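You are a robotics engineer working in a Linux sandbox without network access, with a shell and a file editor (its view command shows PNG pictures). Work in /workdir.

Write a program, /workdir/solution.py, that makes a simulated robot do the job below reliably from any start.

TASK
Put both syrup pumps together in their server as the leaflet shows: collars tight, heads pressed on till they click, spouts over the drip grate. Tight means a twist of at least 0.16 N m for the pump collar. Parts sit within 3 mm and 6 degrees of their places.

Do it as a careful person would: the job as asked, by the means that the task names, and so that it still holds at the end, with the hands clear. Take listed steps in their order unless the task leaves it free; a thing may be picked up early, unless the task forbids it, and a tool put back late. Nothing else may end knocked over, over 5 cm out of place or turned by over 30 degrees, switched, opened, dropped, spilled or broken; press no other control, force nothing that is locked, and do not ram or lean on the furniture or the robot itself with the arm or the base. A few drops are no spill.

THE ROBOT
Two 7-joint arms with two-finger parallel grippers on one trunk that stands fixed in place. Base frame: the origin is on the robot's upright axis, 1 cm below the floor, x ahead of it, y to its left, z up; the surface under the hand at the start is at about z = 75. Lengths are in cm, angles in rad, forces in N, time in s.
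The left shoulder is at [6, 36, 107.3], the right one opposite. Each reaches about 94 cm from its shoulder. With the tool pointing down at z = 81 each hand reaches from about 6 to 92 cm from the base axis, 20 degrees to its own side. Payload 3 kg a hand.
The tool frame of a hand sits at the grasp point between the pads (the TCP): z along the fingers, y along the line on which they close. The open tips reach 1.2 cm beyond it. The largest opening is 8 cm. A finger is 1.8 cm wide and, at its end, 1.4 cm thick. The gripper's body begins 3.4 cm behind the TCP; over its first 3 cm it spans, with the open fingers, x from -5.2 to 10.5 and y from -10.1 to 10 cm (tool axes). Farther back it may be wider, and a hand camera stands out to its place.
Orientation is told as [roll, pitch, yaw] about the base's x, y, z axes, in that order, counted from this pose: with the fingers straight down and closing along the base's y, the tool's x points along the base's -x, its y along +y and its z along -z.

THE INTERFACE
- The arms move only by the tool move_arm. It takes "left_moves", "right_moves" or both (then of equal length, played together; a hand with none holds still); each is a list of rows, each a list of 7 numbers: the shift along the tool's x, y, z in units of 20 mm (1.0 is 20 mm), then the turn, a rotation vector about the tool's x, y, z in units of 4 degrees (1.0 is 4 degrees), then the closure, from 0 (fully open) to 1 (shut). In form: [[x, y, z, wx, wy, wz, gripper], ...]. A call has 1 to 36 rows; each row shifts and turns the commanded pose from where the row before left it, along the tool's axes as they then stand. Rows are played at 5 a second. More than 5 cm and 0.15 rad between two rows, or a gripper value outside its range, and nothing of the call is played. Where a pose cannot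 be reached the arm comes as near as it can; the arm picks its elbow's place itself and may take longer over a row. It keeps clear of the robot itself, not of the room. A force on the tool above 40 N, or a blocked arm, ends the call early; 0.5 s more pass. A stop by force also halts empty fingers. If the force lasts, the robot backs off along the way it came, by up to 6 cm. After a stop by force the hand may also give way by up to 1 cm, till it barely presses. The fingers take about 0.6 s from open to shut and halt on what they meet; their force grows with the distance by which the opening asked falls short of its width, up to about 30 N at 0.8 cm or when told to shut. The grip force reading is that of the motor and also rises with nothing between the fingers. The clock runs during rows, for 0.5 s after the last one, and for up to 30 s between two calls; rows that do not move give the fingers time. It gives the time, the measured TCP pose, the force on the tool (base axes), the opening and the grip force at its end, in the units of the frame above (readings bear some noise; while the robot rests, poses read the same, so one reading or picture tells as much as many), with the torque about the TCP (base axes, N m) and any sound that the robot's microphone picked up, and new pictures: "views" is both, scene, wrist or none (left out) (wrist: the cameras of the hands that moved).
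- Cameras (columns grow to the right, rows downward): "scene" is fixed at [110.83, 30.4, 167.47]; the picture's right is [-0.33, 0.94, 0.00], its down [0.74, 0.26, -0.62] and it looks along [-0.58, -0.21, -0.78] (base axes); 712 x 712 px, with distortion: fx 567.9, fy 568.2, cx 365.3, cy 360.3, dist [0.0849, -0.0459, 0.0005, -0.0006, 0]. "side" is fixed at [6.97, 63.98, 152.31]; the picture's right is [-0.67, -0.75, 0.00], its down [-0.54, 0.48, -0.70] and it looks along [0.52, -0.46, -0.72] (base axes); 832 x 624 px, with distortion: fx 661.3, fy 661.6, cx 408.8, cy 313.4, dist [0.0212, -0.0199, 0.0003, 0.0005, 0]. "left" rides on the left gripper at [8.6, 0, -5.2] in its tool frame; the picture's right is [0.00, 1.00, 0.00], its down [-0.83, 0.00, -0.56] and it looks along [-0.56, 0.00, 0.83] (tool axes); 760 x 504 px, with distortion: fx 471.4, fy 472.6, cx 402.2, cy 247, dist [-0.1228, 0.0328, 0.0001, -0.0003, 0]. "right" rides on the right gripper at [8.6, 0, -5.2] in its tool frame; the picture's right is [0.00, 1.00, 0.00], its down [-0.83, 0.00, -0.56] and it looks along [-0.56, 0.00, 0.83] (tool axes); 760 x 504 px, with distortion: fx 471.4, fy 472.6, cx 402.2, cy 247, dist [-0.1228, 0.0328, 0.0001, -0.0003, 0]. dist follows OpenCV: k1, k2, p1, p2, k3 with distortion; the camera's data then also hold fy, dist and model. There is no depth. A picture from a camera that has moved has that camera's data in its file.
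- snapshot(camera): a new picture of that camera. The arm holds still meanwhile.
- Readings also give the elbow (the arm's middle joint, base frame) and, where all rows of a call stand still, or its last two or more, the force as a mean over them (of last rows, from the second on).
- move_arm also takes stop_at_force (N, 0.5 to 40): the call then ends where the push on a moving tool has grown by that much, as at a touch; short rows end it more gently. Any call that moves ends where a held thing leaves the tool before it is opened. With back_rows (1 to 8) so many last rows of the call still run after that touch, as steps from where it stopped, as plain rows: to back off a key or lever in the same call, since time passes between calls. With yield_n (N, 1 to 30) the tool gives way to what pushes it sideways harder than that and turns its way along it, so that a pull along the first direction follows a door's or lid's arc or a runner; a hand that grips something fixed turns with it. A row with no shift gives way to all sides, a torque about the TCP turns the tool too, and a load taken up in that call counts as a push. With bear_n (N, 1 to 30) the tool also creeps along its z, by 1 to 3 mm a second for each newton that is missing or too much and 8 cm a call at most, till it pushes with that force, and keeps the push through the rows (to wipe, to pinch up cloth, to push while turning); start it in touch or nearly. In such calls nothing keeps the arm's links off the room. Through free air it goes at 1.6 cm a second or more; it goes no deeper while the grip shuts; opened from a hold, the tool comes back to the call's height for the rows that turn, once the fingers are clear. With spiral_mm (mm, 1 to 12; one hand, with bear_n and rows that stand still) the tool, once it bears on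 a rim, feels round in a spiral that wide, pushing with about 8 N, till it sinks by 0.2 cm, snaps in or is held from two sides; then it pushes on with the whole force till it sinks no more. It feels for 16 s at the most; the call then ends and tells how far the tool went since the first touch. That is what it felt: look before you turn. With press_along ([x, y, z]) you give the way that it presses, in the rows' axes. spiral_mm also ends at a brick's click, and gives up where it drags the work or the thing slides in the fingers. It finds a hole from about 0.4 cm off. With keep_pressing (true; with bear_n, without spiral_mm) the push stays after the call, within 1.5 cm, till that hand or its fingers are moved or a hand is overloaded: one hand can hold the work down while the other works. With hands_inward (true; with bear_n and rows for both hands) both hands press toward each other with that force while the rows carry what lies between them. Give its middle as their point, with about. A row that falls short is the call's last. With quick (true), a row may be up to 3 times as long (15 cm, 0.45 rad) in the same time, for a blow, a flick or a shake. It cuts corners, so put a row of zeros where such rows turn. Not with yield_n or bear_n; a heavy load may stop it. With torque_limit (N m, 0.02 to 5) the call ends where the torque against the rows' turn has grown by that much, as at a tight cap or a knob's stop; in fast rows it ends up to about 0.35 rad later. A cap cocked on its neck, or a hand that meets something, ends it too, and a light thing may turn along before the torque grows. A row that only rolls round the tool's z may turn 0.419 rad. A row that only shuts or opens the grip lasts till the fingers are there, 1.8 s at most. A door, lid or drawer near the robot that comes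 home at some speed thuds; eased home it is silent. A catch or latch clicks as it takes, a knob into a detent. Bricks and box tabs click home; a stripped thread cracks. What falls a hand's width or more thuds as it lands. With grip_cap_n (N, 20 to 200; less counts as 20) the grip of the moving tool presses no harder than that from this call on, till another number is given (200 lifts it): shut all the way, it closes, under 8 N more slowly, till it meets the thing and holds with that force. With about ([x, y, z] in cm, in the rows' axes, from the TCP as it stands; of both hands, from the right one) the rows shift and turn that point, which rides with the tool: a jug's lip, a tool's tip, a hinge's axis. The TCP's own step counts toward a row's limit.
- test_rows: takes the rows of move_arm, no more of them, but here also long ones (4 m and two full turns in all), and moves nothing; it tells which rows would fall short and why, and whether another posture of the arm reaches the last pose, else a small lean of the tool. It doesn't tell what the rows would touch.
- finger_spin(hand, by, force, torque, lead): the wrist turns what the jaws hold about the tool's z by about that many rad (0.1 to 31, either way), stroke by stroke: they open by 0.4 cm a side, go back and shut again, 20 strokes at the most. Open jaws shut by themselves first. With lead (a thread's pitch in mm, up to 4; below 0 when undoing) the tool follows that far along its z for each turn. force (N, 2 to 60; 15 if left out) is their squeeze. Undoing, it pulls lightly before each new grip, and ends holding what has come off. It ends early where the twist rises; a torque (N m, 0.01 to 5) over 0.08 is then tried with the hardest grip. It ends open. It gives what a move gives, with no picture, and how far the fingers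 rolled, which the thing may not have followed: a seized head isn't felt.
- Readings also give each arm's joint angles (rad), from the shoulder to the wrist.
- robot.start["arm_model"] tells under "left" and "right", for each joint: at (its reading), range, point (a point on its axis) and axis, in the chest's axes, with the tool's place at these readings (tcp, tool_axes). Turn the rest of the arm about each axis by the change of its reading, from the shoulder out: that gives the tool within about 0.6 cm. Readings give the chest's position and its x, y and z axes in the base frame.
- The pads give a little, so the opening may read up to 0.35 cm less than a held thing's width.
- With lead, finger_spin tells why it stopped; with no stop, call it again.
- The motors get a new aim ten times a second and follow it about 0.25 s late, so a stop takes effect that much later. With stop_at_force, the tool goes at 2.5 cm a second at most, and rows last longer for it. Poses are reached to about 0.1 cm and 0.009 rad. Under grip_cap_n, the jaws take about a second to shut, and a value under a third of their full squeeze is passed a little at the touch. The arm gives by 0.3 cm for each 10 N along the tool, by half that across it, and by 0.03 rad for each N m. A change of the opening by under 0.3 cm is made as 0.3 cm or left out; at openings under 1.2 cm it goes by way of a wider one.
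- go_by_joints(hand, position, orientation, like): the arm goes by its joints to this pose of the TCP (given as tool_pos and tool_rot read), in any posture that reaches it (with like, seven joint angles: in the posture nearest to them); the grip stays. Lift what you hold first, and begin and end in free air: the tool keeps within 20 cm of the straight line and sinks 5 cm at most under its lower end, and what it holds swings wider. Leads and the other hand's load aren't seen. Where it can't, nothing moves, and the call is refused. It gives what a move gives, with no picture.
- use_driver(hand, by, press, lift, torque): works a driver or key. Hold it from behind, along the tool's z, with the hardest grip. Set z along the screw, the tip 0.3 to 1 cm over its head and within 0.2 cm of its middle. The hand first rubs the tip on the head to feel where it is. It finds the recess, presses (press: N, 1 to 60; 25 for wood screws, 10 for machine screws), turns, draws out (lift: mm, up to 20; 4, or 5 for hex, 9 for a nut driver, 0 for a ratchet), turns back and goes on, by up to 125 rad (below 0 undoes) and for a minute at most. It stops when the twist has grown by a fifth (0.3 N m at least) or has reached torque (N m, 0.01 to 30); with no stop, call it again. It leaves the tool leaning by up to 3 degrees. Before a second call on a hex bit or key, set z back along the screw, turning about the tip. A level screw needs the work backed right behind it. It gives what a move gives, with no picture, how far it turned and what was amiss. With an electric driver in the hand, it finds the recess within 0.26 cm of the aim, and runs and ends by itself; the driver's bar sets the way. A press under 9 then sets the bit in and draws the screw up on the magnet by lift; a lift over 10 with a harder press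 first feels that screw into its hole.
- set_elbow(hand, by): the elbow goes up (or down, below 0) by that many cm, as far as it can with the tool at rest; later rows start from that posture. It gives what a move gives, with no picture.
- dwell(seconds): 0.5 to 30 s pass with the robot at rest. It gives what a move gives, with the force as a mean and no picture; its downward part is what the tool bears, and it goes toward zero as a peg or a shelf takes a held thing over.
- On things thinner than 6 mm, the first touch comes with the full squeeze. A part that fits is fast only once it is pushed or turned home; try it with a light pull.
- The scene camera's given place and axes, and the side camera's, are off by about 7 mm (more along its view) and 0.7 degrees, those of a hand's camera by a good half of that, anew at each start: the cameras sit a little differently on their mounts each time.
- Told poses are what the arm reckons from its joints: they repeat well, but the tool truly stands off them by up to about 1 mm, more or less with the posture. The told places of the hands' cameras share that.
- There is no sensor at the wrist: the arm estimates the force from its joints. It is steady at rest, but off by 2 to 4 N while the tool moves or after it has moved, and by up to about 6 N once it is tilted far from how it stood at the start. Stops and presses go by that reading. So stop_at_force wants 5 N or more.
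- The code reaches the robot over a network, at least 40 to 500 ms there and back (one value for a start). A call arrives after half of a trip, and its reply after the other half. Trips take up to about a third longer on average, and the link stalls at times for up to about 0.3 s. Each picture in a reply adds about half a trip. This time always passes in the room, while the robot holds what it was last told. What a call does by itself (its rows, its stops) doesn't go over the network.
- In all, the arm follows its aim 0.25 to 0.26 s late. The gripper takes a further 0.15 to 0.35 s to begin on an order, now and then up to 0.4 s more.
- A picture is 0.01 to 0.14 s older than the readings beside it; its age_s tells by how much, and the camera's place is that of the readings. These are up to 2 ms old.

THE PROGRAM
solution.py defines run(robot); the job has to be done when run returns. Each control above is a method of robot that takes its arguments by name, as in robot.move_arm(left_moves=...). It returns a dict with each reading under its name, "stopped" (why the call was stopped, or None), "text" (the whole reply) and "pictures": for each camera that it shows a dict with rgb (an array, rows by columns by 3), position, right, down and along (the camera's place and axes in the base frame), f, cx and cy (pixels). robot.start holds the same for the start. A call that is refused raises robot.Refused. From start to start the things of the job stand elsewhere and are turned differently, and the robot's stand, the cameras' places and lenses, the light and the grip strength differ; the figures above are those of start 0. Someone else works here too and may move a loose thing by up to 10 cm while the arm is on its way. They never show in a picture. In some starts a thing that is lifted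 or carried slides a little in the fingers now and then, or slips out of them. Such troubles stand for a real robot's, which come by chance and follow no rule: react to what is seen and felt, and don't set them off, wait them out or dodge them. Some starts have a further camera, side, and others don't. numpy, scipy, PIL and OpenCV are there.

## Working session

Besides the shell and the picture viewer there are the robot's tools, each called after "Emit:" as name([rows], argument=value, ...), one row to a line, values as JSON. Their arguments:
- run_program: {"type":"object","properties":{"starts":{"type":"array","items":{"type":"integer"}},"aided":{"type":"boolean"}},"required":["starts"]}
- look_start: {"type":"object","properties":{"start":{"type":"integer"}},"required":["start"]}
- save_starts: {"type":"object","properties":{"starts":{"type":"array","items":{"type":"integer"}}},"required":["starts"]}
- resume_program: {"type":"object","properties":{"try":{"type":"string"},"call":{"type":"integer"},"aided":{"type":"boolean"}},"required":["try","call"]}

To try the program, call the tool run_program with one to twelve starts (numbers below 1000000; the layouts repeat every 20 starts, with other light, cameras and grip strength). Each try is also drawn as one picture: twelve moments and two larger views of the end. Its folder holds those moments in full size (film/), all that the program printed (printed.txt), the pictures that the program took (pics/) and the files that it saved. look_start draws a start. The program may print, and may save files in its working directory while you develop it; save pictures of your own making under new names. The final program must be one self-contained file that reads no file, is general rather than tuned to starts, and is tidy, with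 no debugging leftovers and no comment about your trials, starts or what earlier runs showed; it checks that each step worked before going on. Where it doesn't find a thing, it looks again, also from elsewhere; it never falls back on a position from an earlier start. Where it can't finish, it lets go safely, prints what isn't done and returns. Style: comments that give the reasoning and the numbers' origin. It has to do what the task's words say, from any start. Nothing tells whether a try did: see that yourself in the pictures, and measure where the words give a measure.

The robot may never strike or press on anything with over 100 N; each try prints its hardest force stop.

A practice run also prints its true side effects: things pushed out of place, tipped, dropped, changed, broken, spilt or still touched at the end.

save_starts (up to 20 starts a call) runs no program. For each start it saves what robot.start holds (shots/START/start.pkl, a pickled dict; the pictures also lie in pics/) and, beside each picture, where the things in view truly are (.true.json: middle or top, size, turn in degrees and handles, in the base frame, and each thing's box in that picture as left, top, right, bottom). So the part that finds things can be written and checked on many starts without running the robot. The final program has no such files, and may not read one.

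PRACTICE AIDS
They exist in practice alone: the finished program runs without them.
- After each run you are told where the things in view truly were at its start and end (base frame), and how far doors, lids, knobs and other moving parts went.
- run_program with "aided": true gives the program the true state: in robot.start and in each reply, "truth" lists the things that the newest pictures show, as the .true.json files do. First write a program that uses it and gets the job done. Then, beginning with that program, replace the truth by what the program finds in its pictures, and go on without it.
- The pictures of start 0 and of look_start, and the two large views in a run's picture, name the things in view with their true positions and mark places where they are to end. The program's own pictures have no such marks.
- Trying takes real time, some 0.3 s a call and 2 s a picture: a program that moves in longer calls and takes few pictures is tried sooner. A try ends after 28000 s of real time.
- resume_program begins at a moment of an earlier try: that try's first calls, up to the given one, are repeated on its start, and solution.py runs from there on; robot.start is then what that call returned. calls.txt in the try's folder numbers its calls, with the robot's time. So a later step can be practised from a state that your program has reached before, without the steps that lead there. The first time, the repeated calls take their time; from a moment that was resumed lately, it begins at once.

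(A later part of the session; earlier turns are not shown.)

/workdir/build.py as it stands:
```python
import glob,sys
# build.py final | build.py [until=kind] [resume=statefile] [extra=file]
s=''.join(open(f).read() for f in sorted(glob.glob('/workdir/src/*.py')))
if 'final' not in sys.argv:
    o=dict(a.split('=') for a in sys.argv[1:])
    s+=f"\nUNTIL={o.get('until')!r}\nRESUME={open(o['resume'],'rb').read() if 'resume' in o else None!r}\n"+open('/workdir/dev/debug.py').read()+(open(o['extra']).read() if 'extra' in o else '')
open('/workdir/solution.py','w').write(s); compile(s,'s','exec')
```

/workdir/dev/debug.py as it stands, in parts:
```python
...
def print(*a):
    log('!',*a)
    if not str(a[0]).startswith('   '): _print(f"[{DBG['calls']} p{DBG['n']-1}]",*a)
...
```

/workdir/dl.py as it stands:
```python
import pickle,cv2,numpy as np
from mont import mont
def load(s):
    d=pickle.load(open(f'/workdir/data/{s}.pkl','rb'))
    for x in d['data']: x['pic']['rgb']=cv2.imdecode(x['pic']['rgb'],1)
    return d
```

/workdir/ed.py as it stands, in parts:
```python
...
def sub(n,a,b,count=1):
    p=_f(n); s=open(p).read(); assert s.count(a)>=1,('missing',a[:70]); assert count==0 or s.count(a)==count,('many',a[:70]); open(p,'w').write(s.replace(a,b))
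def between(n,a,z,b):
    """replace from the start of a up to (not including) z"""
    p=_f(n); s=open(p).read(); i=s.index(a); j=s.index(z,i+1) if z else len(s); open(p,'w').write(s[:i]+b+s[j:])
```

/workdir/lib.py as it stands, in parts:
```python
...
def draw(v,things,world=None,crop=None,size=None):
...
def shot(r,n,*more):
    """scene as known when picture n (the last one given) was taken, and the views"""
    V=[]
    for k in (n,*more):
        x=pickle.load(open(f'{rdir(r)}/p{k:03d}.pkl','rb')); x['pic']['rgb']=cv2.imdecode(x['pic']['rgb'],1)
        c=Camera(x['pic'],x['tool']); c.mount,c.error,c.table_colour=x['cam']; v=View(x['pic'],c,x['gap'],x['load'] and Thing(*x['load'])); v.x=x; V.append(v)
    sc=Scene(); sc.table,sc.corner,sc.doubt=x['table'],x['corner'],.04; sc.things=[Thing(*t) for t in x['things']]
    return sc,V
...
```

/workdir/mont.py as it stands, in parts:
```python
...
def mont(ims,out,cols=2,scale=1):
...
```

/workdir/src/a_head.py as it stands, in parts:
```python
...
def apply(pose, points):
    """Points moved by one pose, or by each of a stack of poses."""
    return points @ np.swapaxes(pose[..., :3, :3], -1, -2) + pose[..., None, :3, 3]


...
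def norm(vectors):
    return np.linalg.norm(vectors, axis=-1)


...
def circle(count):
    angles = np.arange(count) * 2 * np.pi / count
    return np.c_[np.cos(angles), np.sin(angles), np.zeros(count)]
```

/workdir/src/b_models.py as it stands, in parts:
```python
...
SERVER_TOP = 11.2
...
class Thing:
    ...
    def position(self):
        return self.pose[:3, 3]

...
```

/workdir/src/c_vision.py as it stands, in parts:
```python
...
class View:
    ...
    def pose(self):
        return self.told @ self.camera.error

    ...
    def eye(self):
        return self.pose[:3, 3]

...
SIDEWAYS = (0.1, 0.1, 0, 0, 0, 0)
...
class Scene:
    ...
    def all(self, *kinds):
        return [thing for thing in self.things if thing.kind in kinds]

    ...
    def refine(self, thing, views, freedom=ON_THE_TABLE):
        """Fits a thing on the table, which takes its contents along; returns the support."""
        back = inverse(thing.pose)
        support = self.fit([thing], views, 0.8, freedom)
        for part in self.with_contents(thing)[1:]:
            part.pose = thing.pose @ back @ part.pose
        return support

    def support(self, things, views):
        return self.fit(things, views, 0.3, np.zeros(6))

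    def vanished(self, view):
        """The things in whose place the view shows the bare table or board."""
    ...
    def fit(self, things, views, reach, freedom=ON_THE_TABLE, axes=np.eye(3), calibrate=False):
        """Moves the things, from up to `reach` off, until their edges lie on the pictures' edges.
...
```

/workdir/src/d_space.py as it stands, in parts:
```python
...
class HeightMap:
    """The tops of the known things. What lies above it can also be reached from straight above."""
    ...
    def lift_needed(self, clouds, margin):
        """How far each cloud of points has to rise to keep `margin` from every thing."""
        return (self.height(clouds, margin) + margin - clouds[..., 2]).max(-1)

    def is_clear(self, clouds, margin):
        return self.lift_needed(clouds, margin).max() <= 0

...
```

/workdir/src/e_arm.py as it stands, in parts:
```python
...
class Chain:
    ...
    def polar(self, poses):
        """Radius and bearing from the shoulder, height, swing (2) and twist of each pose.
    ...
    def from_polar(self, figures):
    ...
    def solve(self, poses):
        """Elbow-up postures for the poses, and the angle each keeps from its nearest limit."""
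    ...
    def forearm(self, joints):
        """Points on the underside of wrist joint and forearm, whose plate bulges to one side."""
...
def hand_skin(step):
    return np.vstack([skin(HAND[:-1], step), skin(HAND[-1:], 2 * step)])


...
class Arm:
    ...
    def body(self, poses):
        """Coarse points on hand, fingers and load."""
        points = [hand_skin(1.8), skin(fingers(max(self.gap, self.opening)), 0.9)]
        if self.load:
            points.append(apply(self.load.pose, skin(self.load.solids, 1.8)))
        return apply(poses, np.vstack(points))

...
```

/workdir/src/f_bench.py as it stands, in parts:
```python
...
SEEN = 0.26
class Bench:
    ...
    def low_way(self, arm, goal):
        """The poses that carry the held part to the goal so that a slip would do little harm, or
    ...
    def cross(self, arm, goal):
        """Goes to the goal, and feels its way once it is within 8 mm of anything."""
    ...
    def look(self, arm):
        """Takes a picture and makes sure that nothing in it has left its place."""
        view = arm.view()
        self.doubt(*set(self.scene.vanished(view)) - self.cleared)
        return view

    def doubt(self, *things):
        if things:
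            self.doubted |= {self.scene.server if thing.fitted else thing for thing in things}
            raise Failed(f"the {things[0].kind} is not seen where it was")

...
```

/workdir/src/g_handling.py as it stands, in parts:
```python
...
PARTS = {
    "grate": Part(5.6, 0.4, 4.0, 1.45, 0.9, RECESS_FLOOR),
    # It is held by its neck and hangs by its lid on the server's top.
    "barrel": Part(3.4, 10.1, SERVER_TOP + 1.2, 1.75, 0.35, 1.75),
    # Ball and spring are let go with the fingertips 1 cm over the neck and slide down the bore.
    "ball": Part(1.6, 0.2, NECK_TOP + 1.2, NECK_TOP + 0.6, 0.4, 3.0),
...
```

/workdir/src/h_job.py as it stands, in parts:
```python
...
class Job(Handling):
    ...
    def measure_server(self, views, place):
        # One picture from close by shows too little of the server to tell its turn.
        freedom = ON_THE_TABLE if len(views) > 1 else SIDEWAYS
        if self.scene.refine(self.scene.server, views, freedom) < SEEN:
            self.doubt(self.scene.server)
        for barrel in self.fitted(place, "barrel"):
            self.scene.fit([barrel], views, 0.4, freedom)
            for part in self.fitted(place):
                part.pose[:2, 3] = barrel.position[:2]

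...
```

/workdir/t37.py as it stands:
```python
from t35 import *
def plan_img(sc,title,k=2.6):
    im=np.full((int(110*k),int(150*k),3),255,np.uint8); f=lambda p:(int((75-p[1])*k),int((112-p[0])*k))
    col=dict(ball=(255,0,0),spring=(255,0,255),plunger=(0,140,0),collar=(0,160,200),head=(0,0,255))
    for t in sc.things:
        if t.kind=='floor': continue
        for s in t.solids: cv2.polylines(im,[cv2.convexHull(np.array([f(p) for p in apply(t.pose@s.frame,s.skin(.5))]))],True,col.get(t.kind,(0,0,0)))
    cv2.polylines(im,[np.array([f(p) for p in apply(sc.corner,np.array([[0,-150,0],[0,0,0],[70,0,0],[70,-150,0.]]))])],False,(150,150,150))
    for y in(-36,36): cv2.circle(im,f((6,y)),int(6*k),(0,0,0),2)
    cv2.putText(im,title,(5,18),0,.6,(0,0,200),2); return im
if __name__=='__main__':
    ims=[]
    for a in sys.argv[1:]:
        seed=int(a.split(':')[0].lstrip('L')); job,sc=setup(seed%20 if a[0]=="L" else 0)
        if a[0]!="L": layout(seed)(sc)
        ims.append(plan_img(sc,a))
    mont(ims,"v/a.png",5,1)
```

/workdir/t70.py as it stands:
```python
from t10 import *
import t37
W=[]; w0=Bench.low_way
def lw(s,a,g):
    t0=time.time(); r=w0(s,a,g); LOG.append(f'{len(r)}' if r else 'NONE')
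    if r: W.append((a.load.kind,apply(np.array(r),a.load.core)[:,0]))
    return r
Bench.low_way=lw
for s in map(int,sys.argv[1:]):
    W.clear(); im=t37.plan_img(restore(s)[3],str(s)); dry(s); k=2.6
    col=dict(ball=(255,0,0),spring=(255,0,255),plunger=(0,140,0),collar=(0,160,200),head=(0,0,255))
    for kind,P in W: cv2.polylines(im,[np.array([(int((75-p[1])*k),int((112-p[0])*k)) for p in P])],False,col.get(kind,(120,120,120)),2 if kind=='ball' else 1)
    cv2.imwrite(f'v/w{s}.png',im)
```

```bash
cd /workdir && rm -rf src_bak7 && cp -r src src_bak7 && cat ed.py && sed -n 40,111p src/a_head.py && cat t10.py && cat par.sh
```

```text
import glob
def _f(n): return glob.glob(f'/workdir/src/{n}_*.py')[0]
def sub(n,a,b,count=1):
    p=_f(n); s=open(p).read(); assert s.count(a)>=1,('missing',a[:70]); assert count==0 or s.count(a)==count,('many',a[:70]); open(p,'w').write(s.replace(a,b))
def between(n,a,z,b):
    """replace from the start of a up to (not including) z"""
    p=_f(n); s=open(p).read(); i=s.index(a); j=s.index(z,i+1) if z else len(s); open(p,'w').write(s[:i]+b+s[j:])
    return pose


def turn(vector):
    pose = np.eye(4)
    pose[:3, :3] = Rotation.from_rotvec(vector).as_matrix()
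    return pose


def inverse(pose):
    return np.linalg.inv(pose)


def apply(pose, points):
    """Points moved by one pose, or by each of a stack of poses."""
    return points @ np.swapaxes(pose[..., :3, :3], -1, -2) + pose[..., None, :3, 3]


def rotation_vector(pose):
    return Rotation.from_matrix(pose[..., :3, :3]).as_rotvec()


def angle_between(first, second):
    return norm(rotation_vector(inverse(first) @ second))


def heading(pose):
    return np.arctan2(pose[1, 0], pose[0, 0])


def norm(vectors):
    return np.linalg.norm(vectors, axis=-1)


def unit(vectors):
    return vectors / (norm(vectors)[..., None] + 1e-12)


def wrap(angle, period=2 * np.pi):
    return (angle + period / 2) % period - period / 2


def tool_pose(position, yaw, lean=0.0):
    """A positive lean brings the wrist out along the yaw and the camera up."""
    return shift(*position) @ turn(Z * yaw) @ turn(Y * lean) @ FINGERS_DOWN


def raised(pose, height):
    return shift(z=height) @ pose


def straight(start, end, step, angle_step=0.13):
    """Evenly spaced poses after start, up to end."""
    move = end[:3, 3] - start[:3, 3]
    spin = rotation_vector(inverse(start) @ end)
    count = int(np.ceil(max(norm(move) / step, norm(spin) / angle_step, 1)))
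    return [shift(*move * f) @ start @ turn(spin * f) for f in np.arange(1, count + 1) / count]


def spaced(low, high, step):
    return np.linspace(low, high, int(np.ceil((high - low) / step - 1e-9)) + 1)


def lattice(*axes):
    return np.stack(np.meshgrid(*axes, indexing="ij"), -1)


def circle(count):
    angles = np.arange(count) * 2 * np.pi / count
    return np.c_[np.cos(angles), np.sin(angles), np.zeros(count)]


# dry planning on the 20 layouts with an ideal robot
from lib import *
import lib,sys,time
class Fake:
    class Refused(Exception): pass
    def __init__(s,d): s.start=d['start']; s.d=d; s.n=0
    def snapshot(s,camera): return {'pictures':{camera:[x['pic'] for x in s.d['data'] if x['hand']==camera][0]}}
    move_arm=go_by_joints=dwell=set_elbow=None
def command(self,control,aim,**k):
    self.robot.n+=1; R=self.readings; h=self.hand; self.aim=aim
    R[h+'_tool_pos']=aim[:3,3]; R[h+'_tool_rot']=Rotation.from_matrix((aim@FINGERS_DOWN)[:3,:3]).as_euler('xyz')
    R[h+'_finger_gap']=self.opening or getattr(self,'w',0); q,sl=self.chain.solve(aim[None]); R[h+'_joint angles']=q[0]; R[h+'_ft_torque']=[0,0,.5*(self.opening==0)]
    if sl[0]<0: print('   UNREACHABLE',aim[:3,3])
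Arm.command=command; Arm.spans=lambda s,k:True
class V0:
    def __init__(s,a): s.tool=a.pose; s.eye=(a.pose@CAMERA)[:3,3]
Arm.view=lambda s:V0(s); Scene.vanished=lambda s,v:[]; Scene.fit=lambda *a,**k:1; Handling.measure_load=lambda *a:1
p0=Handling.pick; LOG=[]
def pick(s,part,arm,pose): arm.w=PARTS[part.kind].width; LOG.append(f'{part.kind[:3]}{arm.hand[0].upper()}{lean_of(pose):.1f}'); p0(s,part,arm,pose)
Handling.pick=pick; Handling.check_way_up=lambda *a:0
_p=print
lib.print=lambda *a,**k:None if str(a[0]).startswith('   ') else _p(*a,**k)
r0=Job.press; Job.press=lambda s,*a:r0(s,*a)*0
s0=Job.plan_stroke
def ps(s,*a): r=s0(s,*a); LOG.append(f'[{r[0].hand[0]}{len(r[1])}]'); return r
Job.plan_stroke=ps
Job.look_into_bore=lambda s,p:s.approach(p,[[looking(s.frame(p.fitted)[:3,3]+Z*33.35,0,y,l)] for l in (.3,.6,.85) for y in YAWS],0)
l0=Job.locate_grate
lib.wire_contrast=lambda *a:0
def lg(s,g): l0(s,g); s.k=getattr(s,'k',0)+1; return GRATE_RESTS[s.k%3]
Job.locate_grate=lg
Handling.seek=lambda s,t:0; sl0=Handling.push
def sl(s,t,a,p): LOG.append(f"PUSH{t.kind}{(p[-1]-p[0])[:3,3].round()}{a.hand[0]}{lean_of(p[0]):.1f}"); sl0(s,t,a,p)
Handling.push=sl
def dry(s,change=None):
    d,cams,V,sc=restore(s); t0=time.time(); LOG.clear()
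    if change: change(sc)
    def fe(self): self.survey(); self.scene=sc
    Bench.find_everything=fe; r=Fake(d); run(r); print(s,' '.join(LOG),r.n,'calls',round(time.time()-t0),'s',flush=True)
if __name__=='__main__':
    for s in map(int,sys.argv[1:]): dry(s)
#!/bin/bash
export OMP_NUM_THREADS=1 OPENBLAS_NUM_THREADS=1
python3 $1 0 1 2 3 4 5 6 7 8 9 > /tmp/a.txt 2>&1 &
python3 $1 10 11 12 13 14 15 16 17 18 19 > /tmp/b.txt 2>&1; wait; cat /tmp/a.txt /tmp/b.txt
```

```bash
cd /workdir && cat > e13.py <<'E'
from ed import *
between('f','    def low_way(','    def cross(','''    def low_way(self, arm, goal):
        """The poses that carry the held part to the goal, or None. They keep it low, since a part
        that falls far, or on an edge, can roll off the table or out of reach."""
        ends = np.array([arm.pose, goal])
        route = self.route(arm, *apply(ends, arm.load.core)[:, 0, :2])
        first, last = arm.chain.polar(ends)
        count = 2 + int(max(len(route) / 1.5, norm((last - first)[3:]) / 0.11))  # about 9 cm/s
        gone = np.linspace(0, len(route), count)
        route = ndimage.zoom(route, (count / len(route), 1), order=1, mode="nearest")
        # What stands round the hand has just been seen. The farther it goes, the more room it
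        # leaves for things that were moved meanwhile, up to the 10 cm that the task names.
        strays = (gone / 3).clip(0, 10)[:, None, None] * circle(8)[:, None, None]
        # A part may have tilted in the fingers by 0.25 rad.
        space, margin = self.space(ceiling=self.scene.table), 0.8 + round(arm.load.radius / 4, 1)
        for power in (1, 2, 0.5):  # far out, the hand has to keep its lean for longer
            shares = (gone[:, None] / gone[-1]) ** power
            poses = arm.chain.from_polar(first + shares * (last - first))
            poses[:, :2, 3] += route - apply(poses, arm.load.core)[:, 0, :2]
            heights = poses[:, 2, 3]
            heights += np.maximum(space.lift_needed(arm.body(poses), margin),
                                  space.lift_needed(apply(poses, hand_skin(1.8)) + strays, 2).max(0))
            heights += space.lift_needed(arm.chain.forearm(arm.chain.solve(poses)[0]), 3).clip(0)
            heights[:] = ndimage.maximum_filter1d(heights, 3).clip(arm.pose[2, 3] - gone)
            heights[:] = ndimage.grey_closing(heights, 9)
            joints, slack = arm.chain.solve(poses)
            if (slack.min() > -0.03 and abs(np.diff(joints, axis=0)).max() < 1
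                    and space.is_clear(arm.chain.forearm(joints), 1.4)):
                return [*poses, goal]
        return None

''')
E
python3 e13.py; grep -n "def vanished" -A26 src/c_vision.py; grep -n "def refine" -A16 src/c_vision.py; grep -n "def support" -A14 src/c_vision.py
cat > t75.py <<'E'
from lib import *
ims=[]
for r,n,k in [('041_102',62,'plunger'),('041_105',19,'plunger'),('041_108',48,'plunger'),('048_101',83,'collar'),('048_113',66,'server'),('048_113',76,'collar'),('048_114',54,'plunger'),('048_116',62,'collar'),('042_119',74,'server'),('041_100',32,'server')]:
    sc,(v,)=shot(r,n); g=sc.vanished(v); print(r,n,[(t.kind,round(float(norm(t.middle-v.eye))),round(sc.support([t],[v]),2)) for t in g])
    im=draw(v,g,sc.things); cv2.putText(im,f'{r} {k}',(20,90),0,3,(0,255,255),6); ims.append(im)
mont(ims,'v/a.png',3,.24)
E
python3 t75.py
```

```text
321:    def vanished(self, view):
322-        """The things in whose place the view shows the bare table or board."""
323-        things = [thing for thing in [*self.things, *view.in_hand] if view.may_show(thing)]
324-        depth, material, owner = view.render(things)
325-        colours = view.colours(view.camera.grid[0])
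326-        bare = (np.maximum(looks_like(colours, TABLE), looks_like(colours, BLUE))
327-                > looks_like(colours, material) + 0.5)
328-        area = (Search.STRIDE * depth / view.camera.focal[0]) ** 2
329-        gone = []
330-        for index, thing in enumerate(things):
331-            own = (owner == index) & (material != MIRROR)
332-            # Most of a small thing; of a large one, a strip of 20 square cm.
333-            if (thing in self.things and not thing.fitted
334-                    and thing.kind not in ("leaflet", *SURROUNDINGS, *SOFT)
335-                    and area[own & bare].sum() > min(0.6 * area[own].sum() + 0.25, 20)):
336-                gone.append(thing)
337-        return gone
338-
339-    def fit(self, things, views, reach, freedom=ON_THE_TABLE, axes=np.eye(3), calibrate=False):
340-        """Moves the things, from up to `reach` off, until their edges lie on the pictures' edges.
341-
342-        With calibrate, the cameras' mounts and the table's height are fitted along with them.
343-        Returns the share of the expected edges that the pictures bear out.
344-        """
345-        world = self.without(*things) + things
346-        cameras = list({view.camera: None for view in views}) if calibrate else []
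347-        block = {owner: slice(6 * k, 6 * k + 6) for k, owner in enumerate(things + cameras)}
310:    def refine(self, thing, views, freedom=ON_THE_TABLE):
311-        """Fits a thing on the table, which takes its contents along; returns the support."""
312-        back = inverse(thing.pose)
313-        support = self.fit([thing], views, 0.8, freedom)
314-        for part in self.with_contents(thing)[1:]:
315-            part.pose = thing.pose @ back @ part.pose
316-        return support
317-
318-    def support(self, things, views):
319-        return self.fit(things, views, 0.3, np.zeros(6))
320-
321-    def vanished(self, view):
322-        """The things in whose place the view shows the bare table or board."""
323-        things = [thing for thing in [*self.things, *view.in_hand] if view.may_show(thing)]
324-        depth, material, owner = view.render(things)
325-        colours = view.colours(view.camera.grid[0])
326-        bare = (np.maximum(looks_like(colours, TABLE), looks_like(colours, BLUE))
318:    def support(self, things, views):
319-        return self.fit(things, views, 0.3, np.zeros(6))
320-
321-    def vanished(self, view):
322-        """The things in whose place the view shows the bare table or board."""
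323-        things = [thing for thing in [*self.things, *view.in_hand] if view.may_show(thing)]
324-        depth, material, owner = view.render(things)
325-        colours = view.colours(view.camera.grid[0])
326-        bare = (np.maximum(looks_like(colours, TABLE), looks_like(colours, BLUE))
327-                > looks_like(colours, material) + 0.5)
328-        area = (Search.STRIDE * depth / view.camera.focal[0]) ** 2
329-        gone = []
330-        for index, thing in enumerate(things):
331-            own = (owner == index) & (material != MIRROR)
332-            # Most of a small thing; of a large one, a strip of 20 square cm.
041_102 62 [('plunger', 36, np.float64(0.23))]
041_105 19 [('plunger', 20, np.float64(0.4))]
041_108 48 [('plunger', 50, np.float64(0.06)), ('plunger', 46, np.float64(0.41))]
048_101 83 []
048_113 66 []
048_113 76 [('collar', 55, np.float64(0.25))]
048_114 54 [('plunger', 19, np.float64(0.12))]
048_116 62 [('collar', 65, np.float64(0.35))]
042_119 74 [('server', 51, np.float64(0.48))]
041_100 32 [('server', 59, np.float64(0.46))]
```

View /workdir/v/a.png

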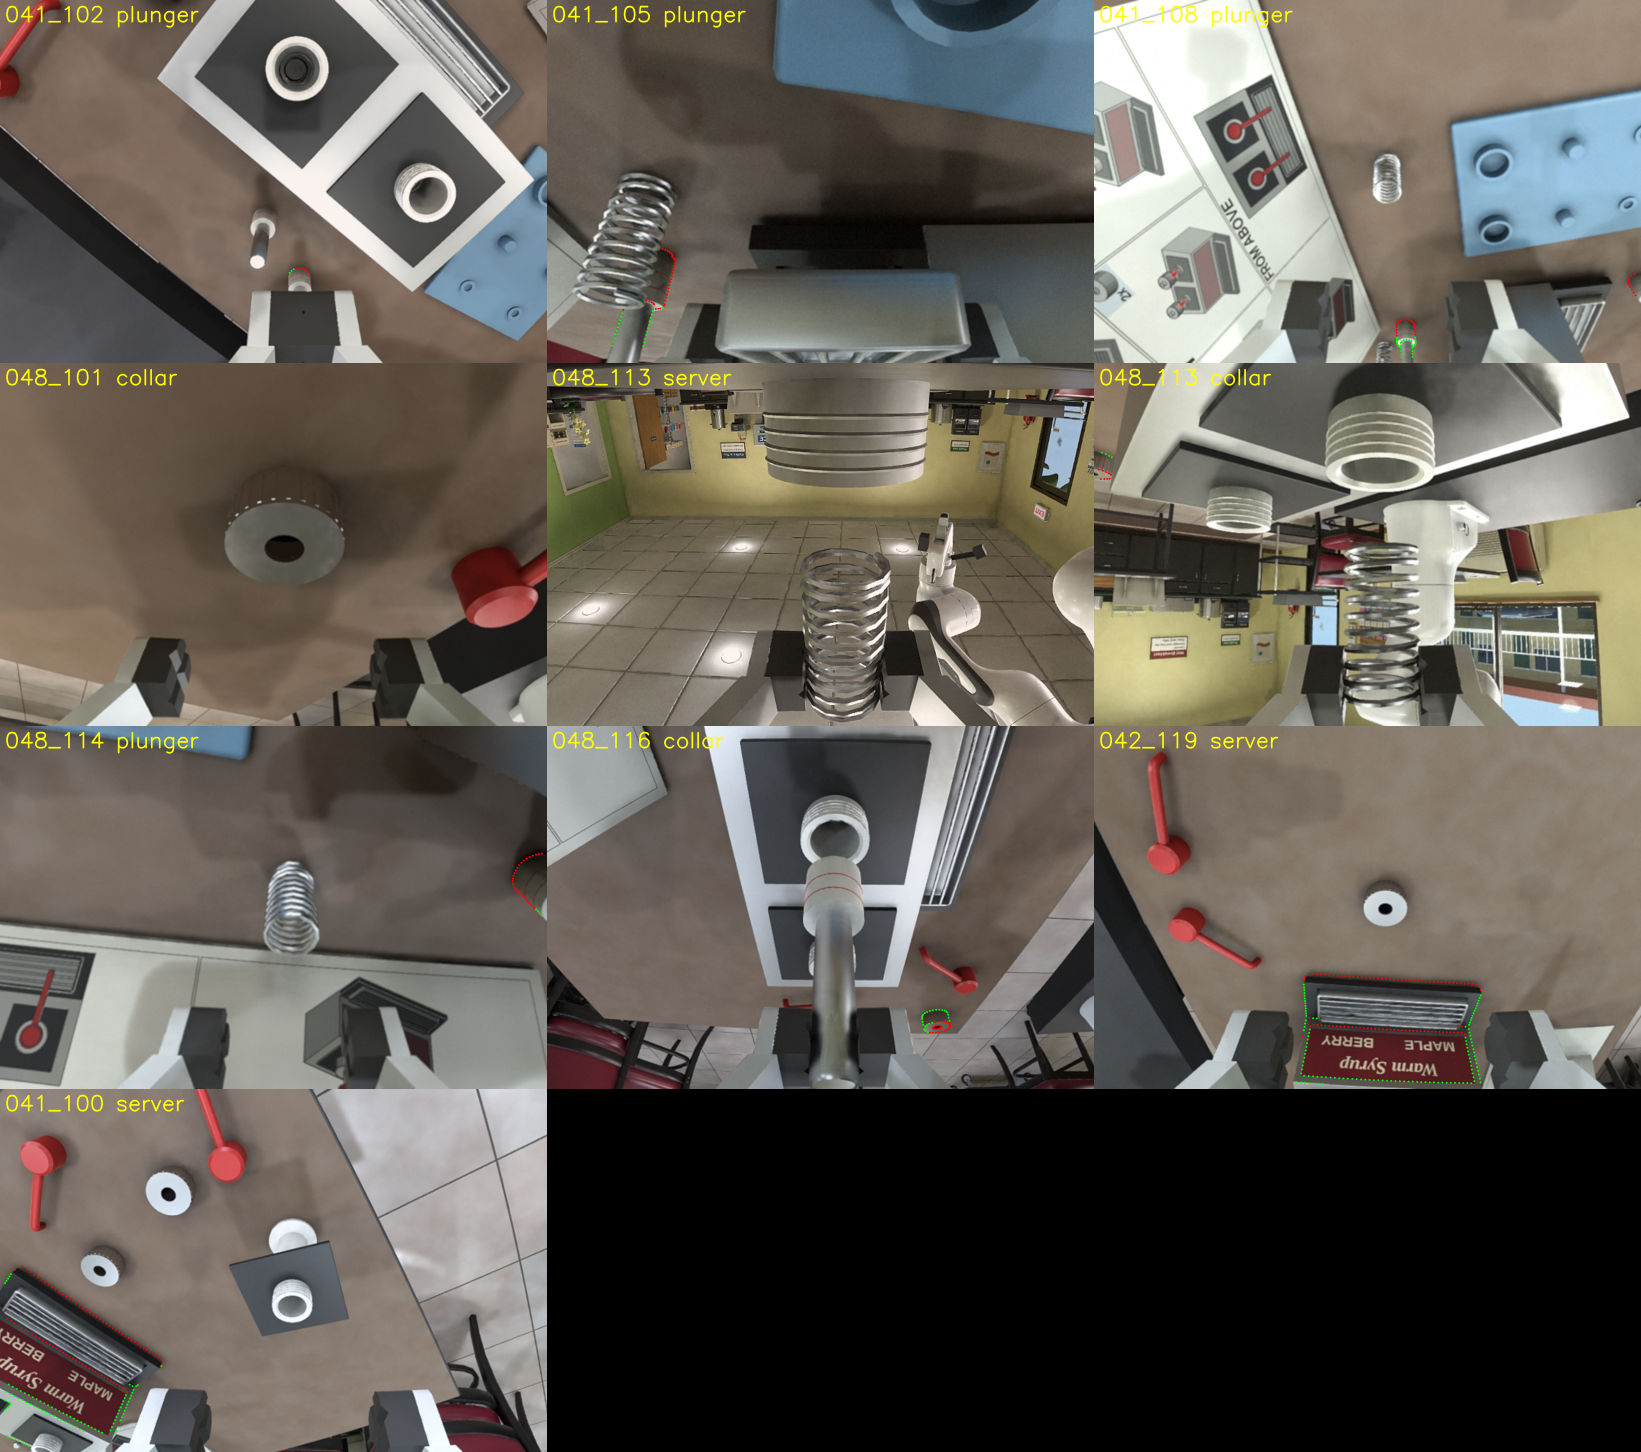

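```bash
cd /workdir && cat > t76.py <<'E'
from lib import *
for r,n in [('048_113',66),('048_113',76),('048_113',85)]:
    sc,(v,)=shot(r,n); print(r,n,'eye',v.eye[2]-sc.table-SERVER_TOP,'sup',sc.support([sc.server],[v]))
    for b in sc.all('barrel'):
        p=b.position.copy(); s=sc.fit([b],[v],0.4,SIDEWAYS); T=[np.array(t['centre']) for t in v.x['truth'] if 'barrel' in t['name']]
        t=min(T,key=lambda t:norm(t-b.middle)) if T else p; print('  ',round(s,2),(p-t)[:2],(b.position-t)[:2])
E
python3 t76.py
cat > e14.py <<'E'
from ed import *
sub('f','''        """Takes a picture and makes sure that nothing in it has left its place."""
        view = arm.view()
        self.doubt(*set(self.scene.vanished(view)) - self.cleared)
''','''        """Takes a picture and makes sure that nothing in it has left its place. With a part in the
        hand only the server is worth going to look for."""
        view = arm.view()
        gone = set(self.scene.vanished(view)) - self.cleared
        self.doubt(*gone & {self.scene.server} if arm.load else gone)
''')
sub('h','''        if self.scene.refine(self.scene.server, views, freedom) < SEEN:
''','''        # In the steepest grip the camera is level with the server's top and sees only the neck.
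        edge_on = views[-1].eye[2] < self.scene.table + SERVER_TOP + 4
        if not edge_on and self.scene.refine(self.scene.server, views, freedom) < SEEN:
''')
E
python3 e14.py; python3 - <<'E'
import re
s=open('/workdir/t70.py').read()
s=s.replace("LOG.append(f'{len(r)}' if r else 'NONE')","LOG.append(str(np.array([(p@a.load.pose)[2,3]-s.scene.table for p in r[::6]]).round().astype(int).tolist()).replace(' ','') if r else 'NONE')")
open('/workdir/t70.py','w').write(s)
E
(OMP_NUM_THREADS=1 python3 t70.py 11 16 > /tmp/a.txt 2>&1 & OMP_NUM_THREADS=1 python3 t70.py 13 17 > /tmp/b.txt 2>&1; wait); cat /tmp/a.txt /tmp/b.txt | cut -c1-900
```

```text
048_113 66 eye 0.8683188481700093 sup 0.0
   0.11 [-0.02 -0.  ] [-0.01 -0.  ]
   0.12 [0.   0.03] [-0.01  0.09]
048_113 76 eye 6.141773527174767 sup 0.6658543304285607
   0.82 [-0.03 -0.01] [-0.04  0.01]
   0.61 [-0.01  0.02] [-0.02  0.08]
048_113 85 eye 6.1516372508551775 sup 0.7389132729311197
   0.5 [-0.03 -0.01] [-0.03 -0.04]
   0.62 [-0.01  0.02] [ 0.02 -0.02]
Both pumps are put together.
11 graL0.4 [6,9,15] barL0.0 [3,5,14,14] barL0.2 [3,6,6,6,6,6,14,14] balL0.0 [5,5,7,5,5,8,10,10,12,14] balL0.2 [5,5,7,10,10,20] sprL0.0 [4,4,4,5,7,8,13,15] sprL0.6 [7,7,7,10,9,9,15,26] pluL0.0 [2,2,2,2,4,5,15,16] pluL0.2 [2,2,2,2,4,8,15,16] colL0.0 [2,2,8,15,15,20,21] [l8] colL0.8 [8,7,7,11,16,18,19,20] [l7] heaL0.2 [4,4,11,16,16,21] heaL0.4 [3,7,18,18,17,17,24] 336 calls 35 s
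Both pumps are put together.
16 graR0.2 [12,12,12,15] barL0.0 [3,3,3,14,14] barL0.0 [8,14,14,14] balL0.0 [5,5,8,9,9,10,11,12,14] balR0.0 [10,10,14,16] sprR0.2 [2,2,5,15,18,16,16,15,16] sprR0.2 [14,14,15] pluL0.0 [4,4,4,4,4,13,15,16] pluR0.2 [14,15,15] colR0.0 [13,15,20] [r16] colL0.2 [2,2,9,15,16,22,23,20,21] [l15] heaR0.0 [2,7,15,21,21] heaL0.0 [2,2,8,21,23,21,21] 352 calls 38 s
Both pumps are put together.
13 graL0.2 [10,10,15] barL0.0 [5,14,14] barL0.0 [3,3,3,3,13,14,14] balL0.0 [8,10,20,22,14,16] balL0.4 [6,6,11,13,14,16] sprL0.0 [5,6,8,10,21,20,15,16] sprL0.0 [13,13,15] pluL0.0 [2,2,4,4,13,13,14,15] pluR0.0 [3,3,4,15,16] colR0.0 [8,15,15,20] [l14] colL0.0 [2,2,2,10,23,20,20] [l17] heaL0.6 [4,3,3,9,18,21] heaL0.8 [3,3,7,9,10,10,23,22,22,21] 359 calls 38 s
plunger: the plunger was put down to be taken anew
Both pumps are put together.
17 graL0.2 [6,9,15] barL0.0 [14,14,14] barL0.0 [3,3,3,14,14,14,14] balL0.2 [1,1,8,10,10,12,14] balR0.6 [4,4,10,11,12,15] sprR0.4 [6,7,19,22,21] sprL0.4 [2,2,7,9,15] pluR0.0 [2,4,13,13,15] pluL0.0 [10,10,4,6] pluL0.9 [5,3,9,14,16] colR0.0 [6,8,15,20] [l15] colR0.0 [2,2,2,8,9,15,18,20] [l15] heaR0.0 [2,2,5,10,16,21,21,21] heaL0.2 [2,2,16,17,17,16,16,21,21] 374 calls 42 s
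```

```bash
cd /workdir && cat > e15.py <<'E'
from ed import *
sub('f','''            heights = poses[:, 2, 3]
            heights += np.maximum(space.lift_needed(arm.body(poses), margin),
                                  space.lift_needed(apply(poses, hand_skin(1.8)) + strays, 2).max(0))
''','''            heights, hand = poses[:, 2, 3], apply(poses, hand_skin(1.8))
            heights += np.max([space.lift_needed(arm.body(poses), margin),
                               space.lift_needed(hand, 2), *work.lift_needed(hand + strays, 2)], 0)
''')
sub('f','''        # A part may have tilted''','''        work = HeightMap(self.scene.all("server", *PARTS), self.scene.table)
        # A part may have tilted''')
E
python3 e15.py; (OMP_NUM_THREADS=1 python3 t70.py 0 1 2 3 4 5 6 7 8 9 > /tmp/a.txt 2>&1 & OMP_NUM_THREADS=1 python3 t70.py 10 11 12 13 14 15 16 17 18 19 > /tmp/b.txt 2>&1; wait); cat /tmp/a.txt /tmp/b.txt | grep -v "^Both" | grep -E "NONE|UNREACH|:|Error" | sed -E 's/\[[0-9,]+\]//g' | cut -c1-260;  grep -c Both /tmp/a.txt /tmp/b.txt; grep -E "^(13|16) " /tmp/b.txt
```

```text
grate: the grate was put down to be taken anew
8 graR0.2  barL0.0  barL0.0  balR0.2  balR0.0  sprR0.0  sprR0.0  pluL0.0  pluR0.0  colR0.0  [r17] colR0.6 NONE [r15] heaR0.0  heaL0.2  352 calls 38 s
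plunger: the plunger was put down to be taken anew
/tmp/a.txt:10
/tmp/b.txt:10
13 graL0.2 [10,10,15] barL0.0 [5,14,14] barL0.0 [3,3,3,3,3,14,14] balL0.0 [8,10,10,10,14,16] balL0.4 [6,6,11,13,14,16] sprL0.0 [5,6,8,8,8,8,15,16] sprL0.0 [13,13,15] pluL0.0 [2,2,4,4,13,13,14,15] pluR0.0 [3,3,4,15,16] colR0.0 [8,15,15,20] [l14] colL0.0 [2,2,2,8,14,15,20] [l17] heaL0.6 [4,3,3,9,18,21] heaL0.8 [3,3,7,9,9,8,11,18,22,21] 359 calls 36 s
16 graR0.2 [12,12,12,15] barL0.0 [3,3,3,14,14] barL0.0 [8,14,14,14] balL0.0 [5,5,8,9,9,10,11,12,14] balR0.0 [10,10,14,16] sprR0.2 [2,2,2,2,8,8,8,13,16] sprR0.2 [12,13,15] pluL0.0 [4,4,4,4,4,13,15,16] pluR0.2 [14,15,15] colR0.0 [13,15,20] [r16] colL0.2 [2,2,9,15,15,15,15,20,21] [l15] heaR0.0 [2,7,15,21,21] heaL0.0 [2,2,8,17,17,21,21] 352 calls 37 s
```

```bash
cd /workdir && python3 build.py
```

```text
(no output)
```

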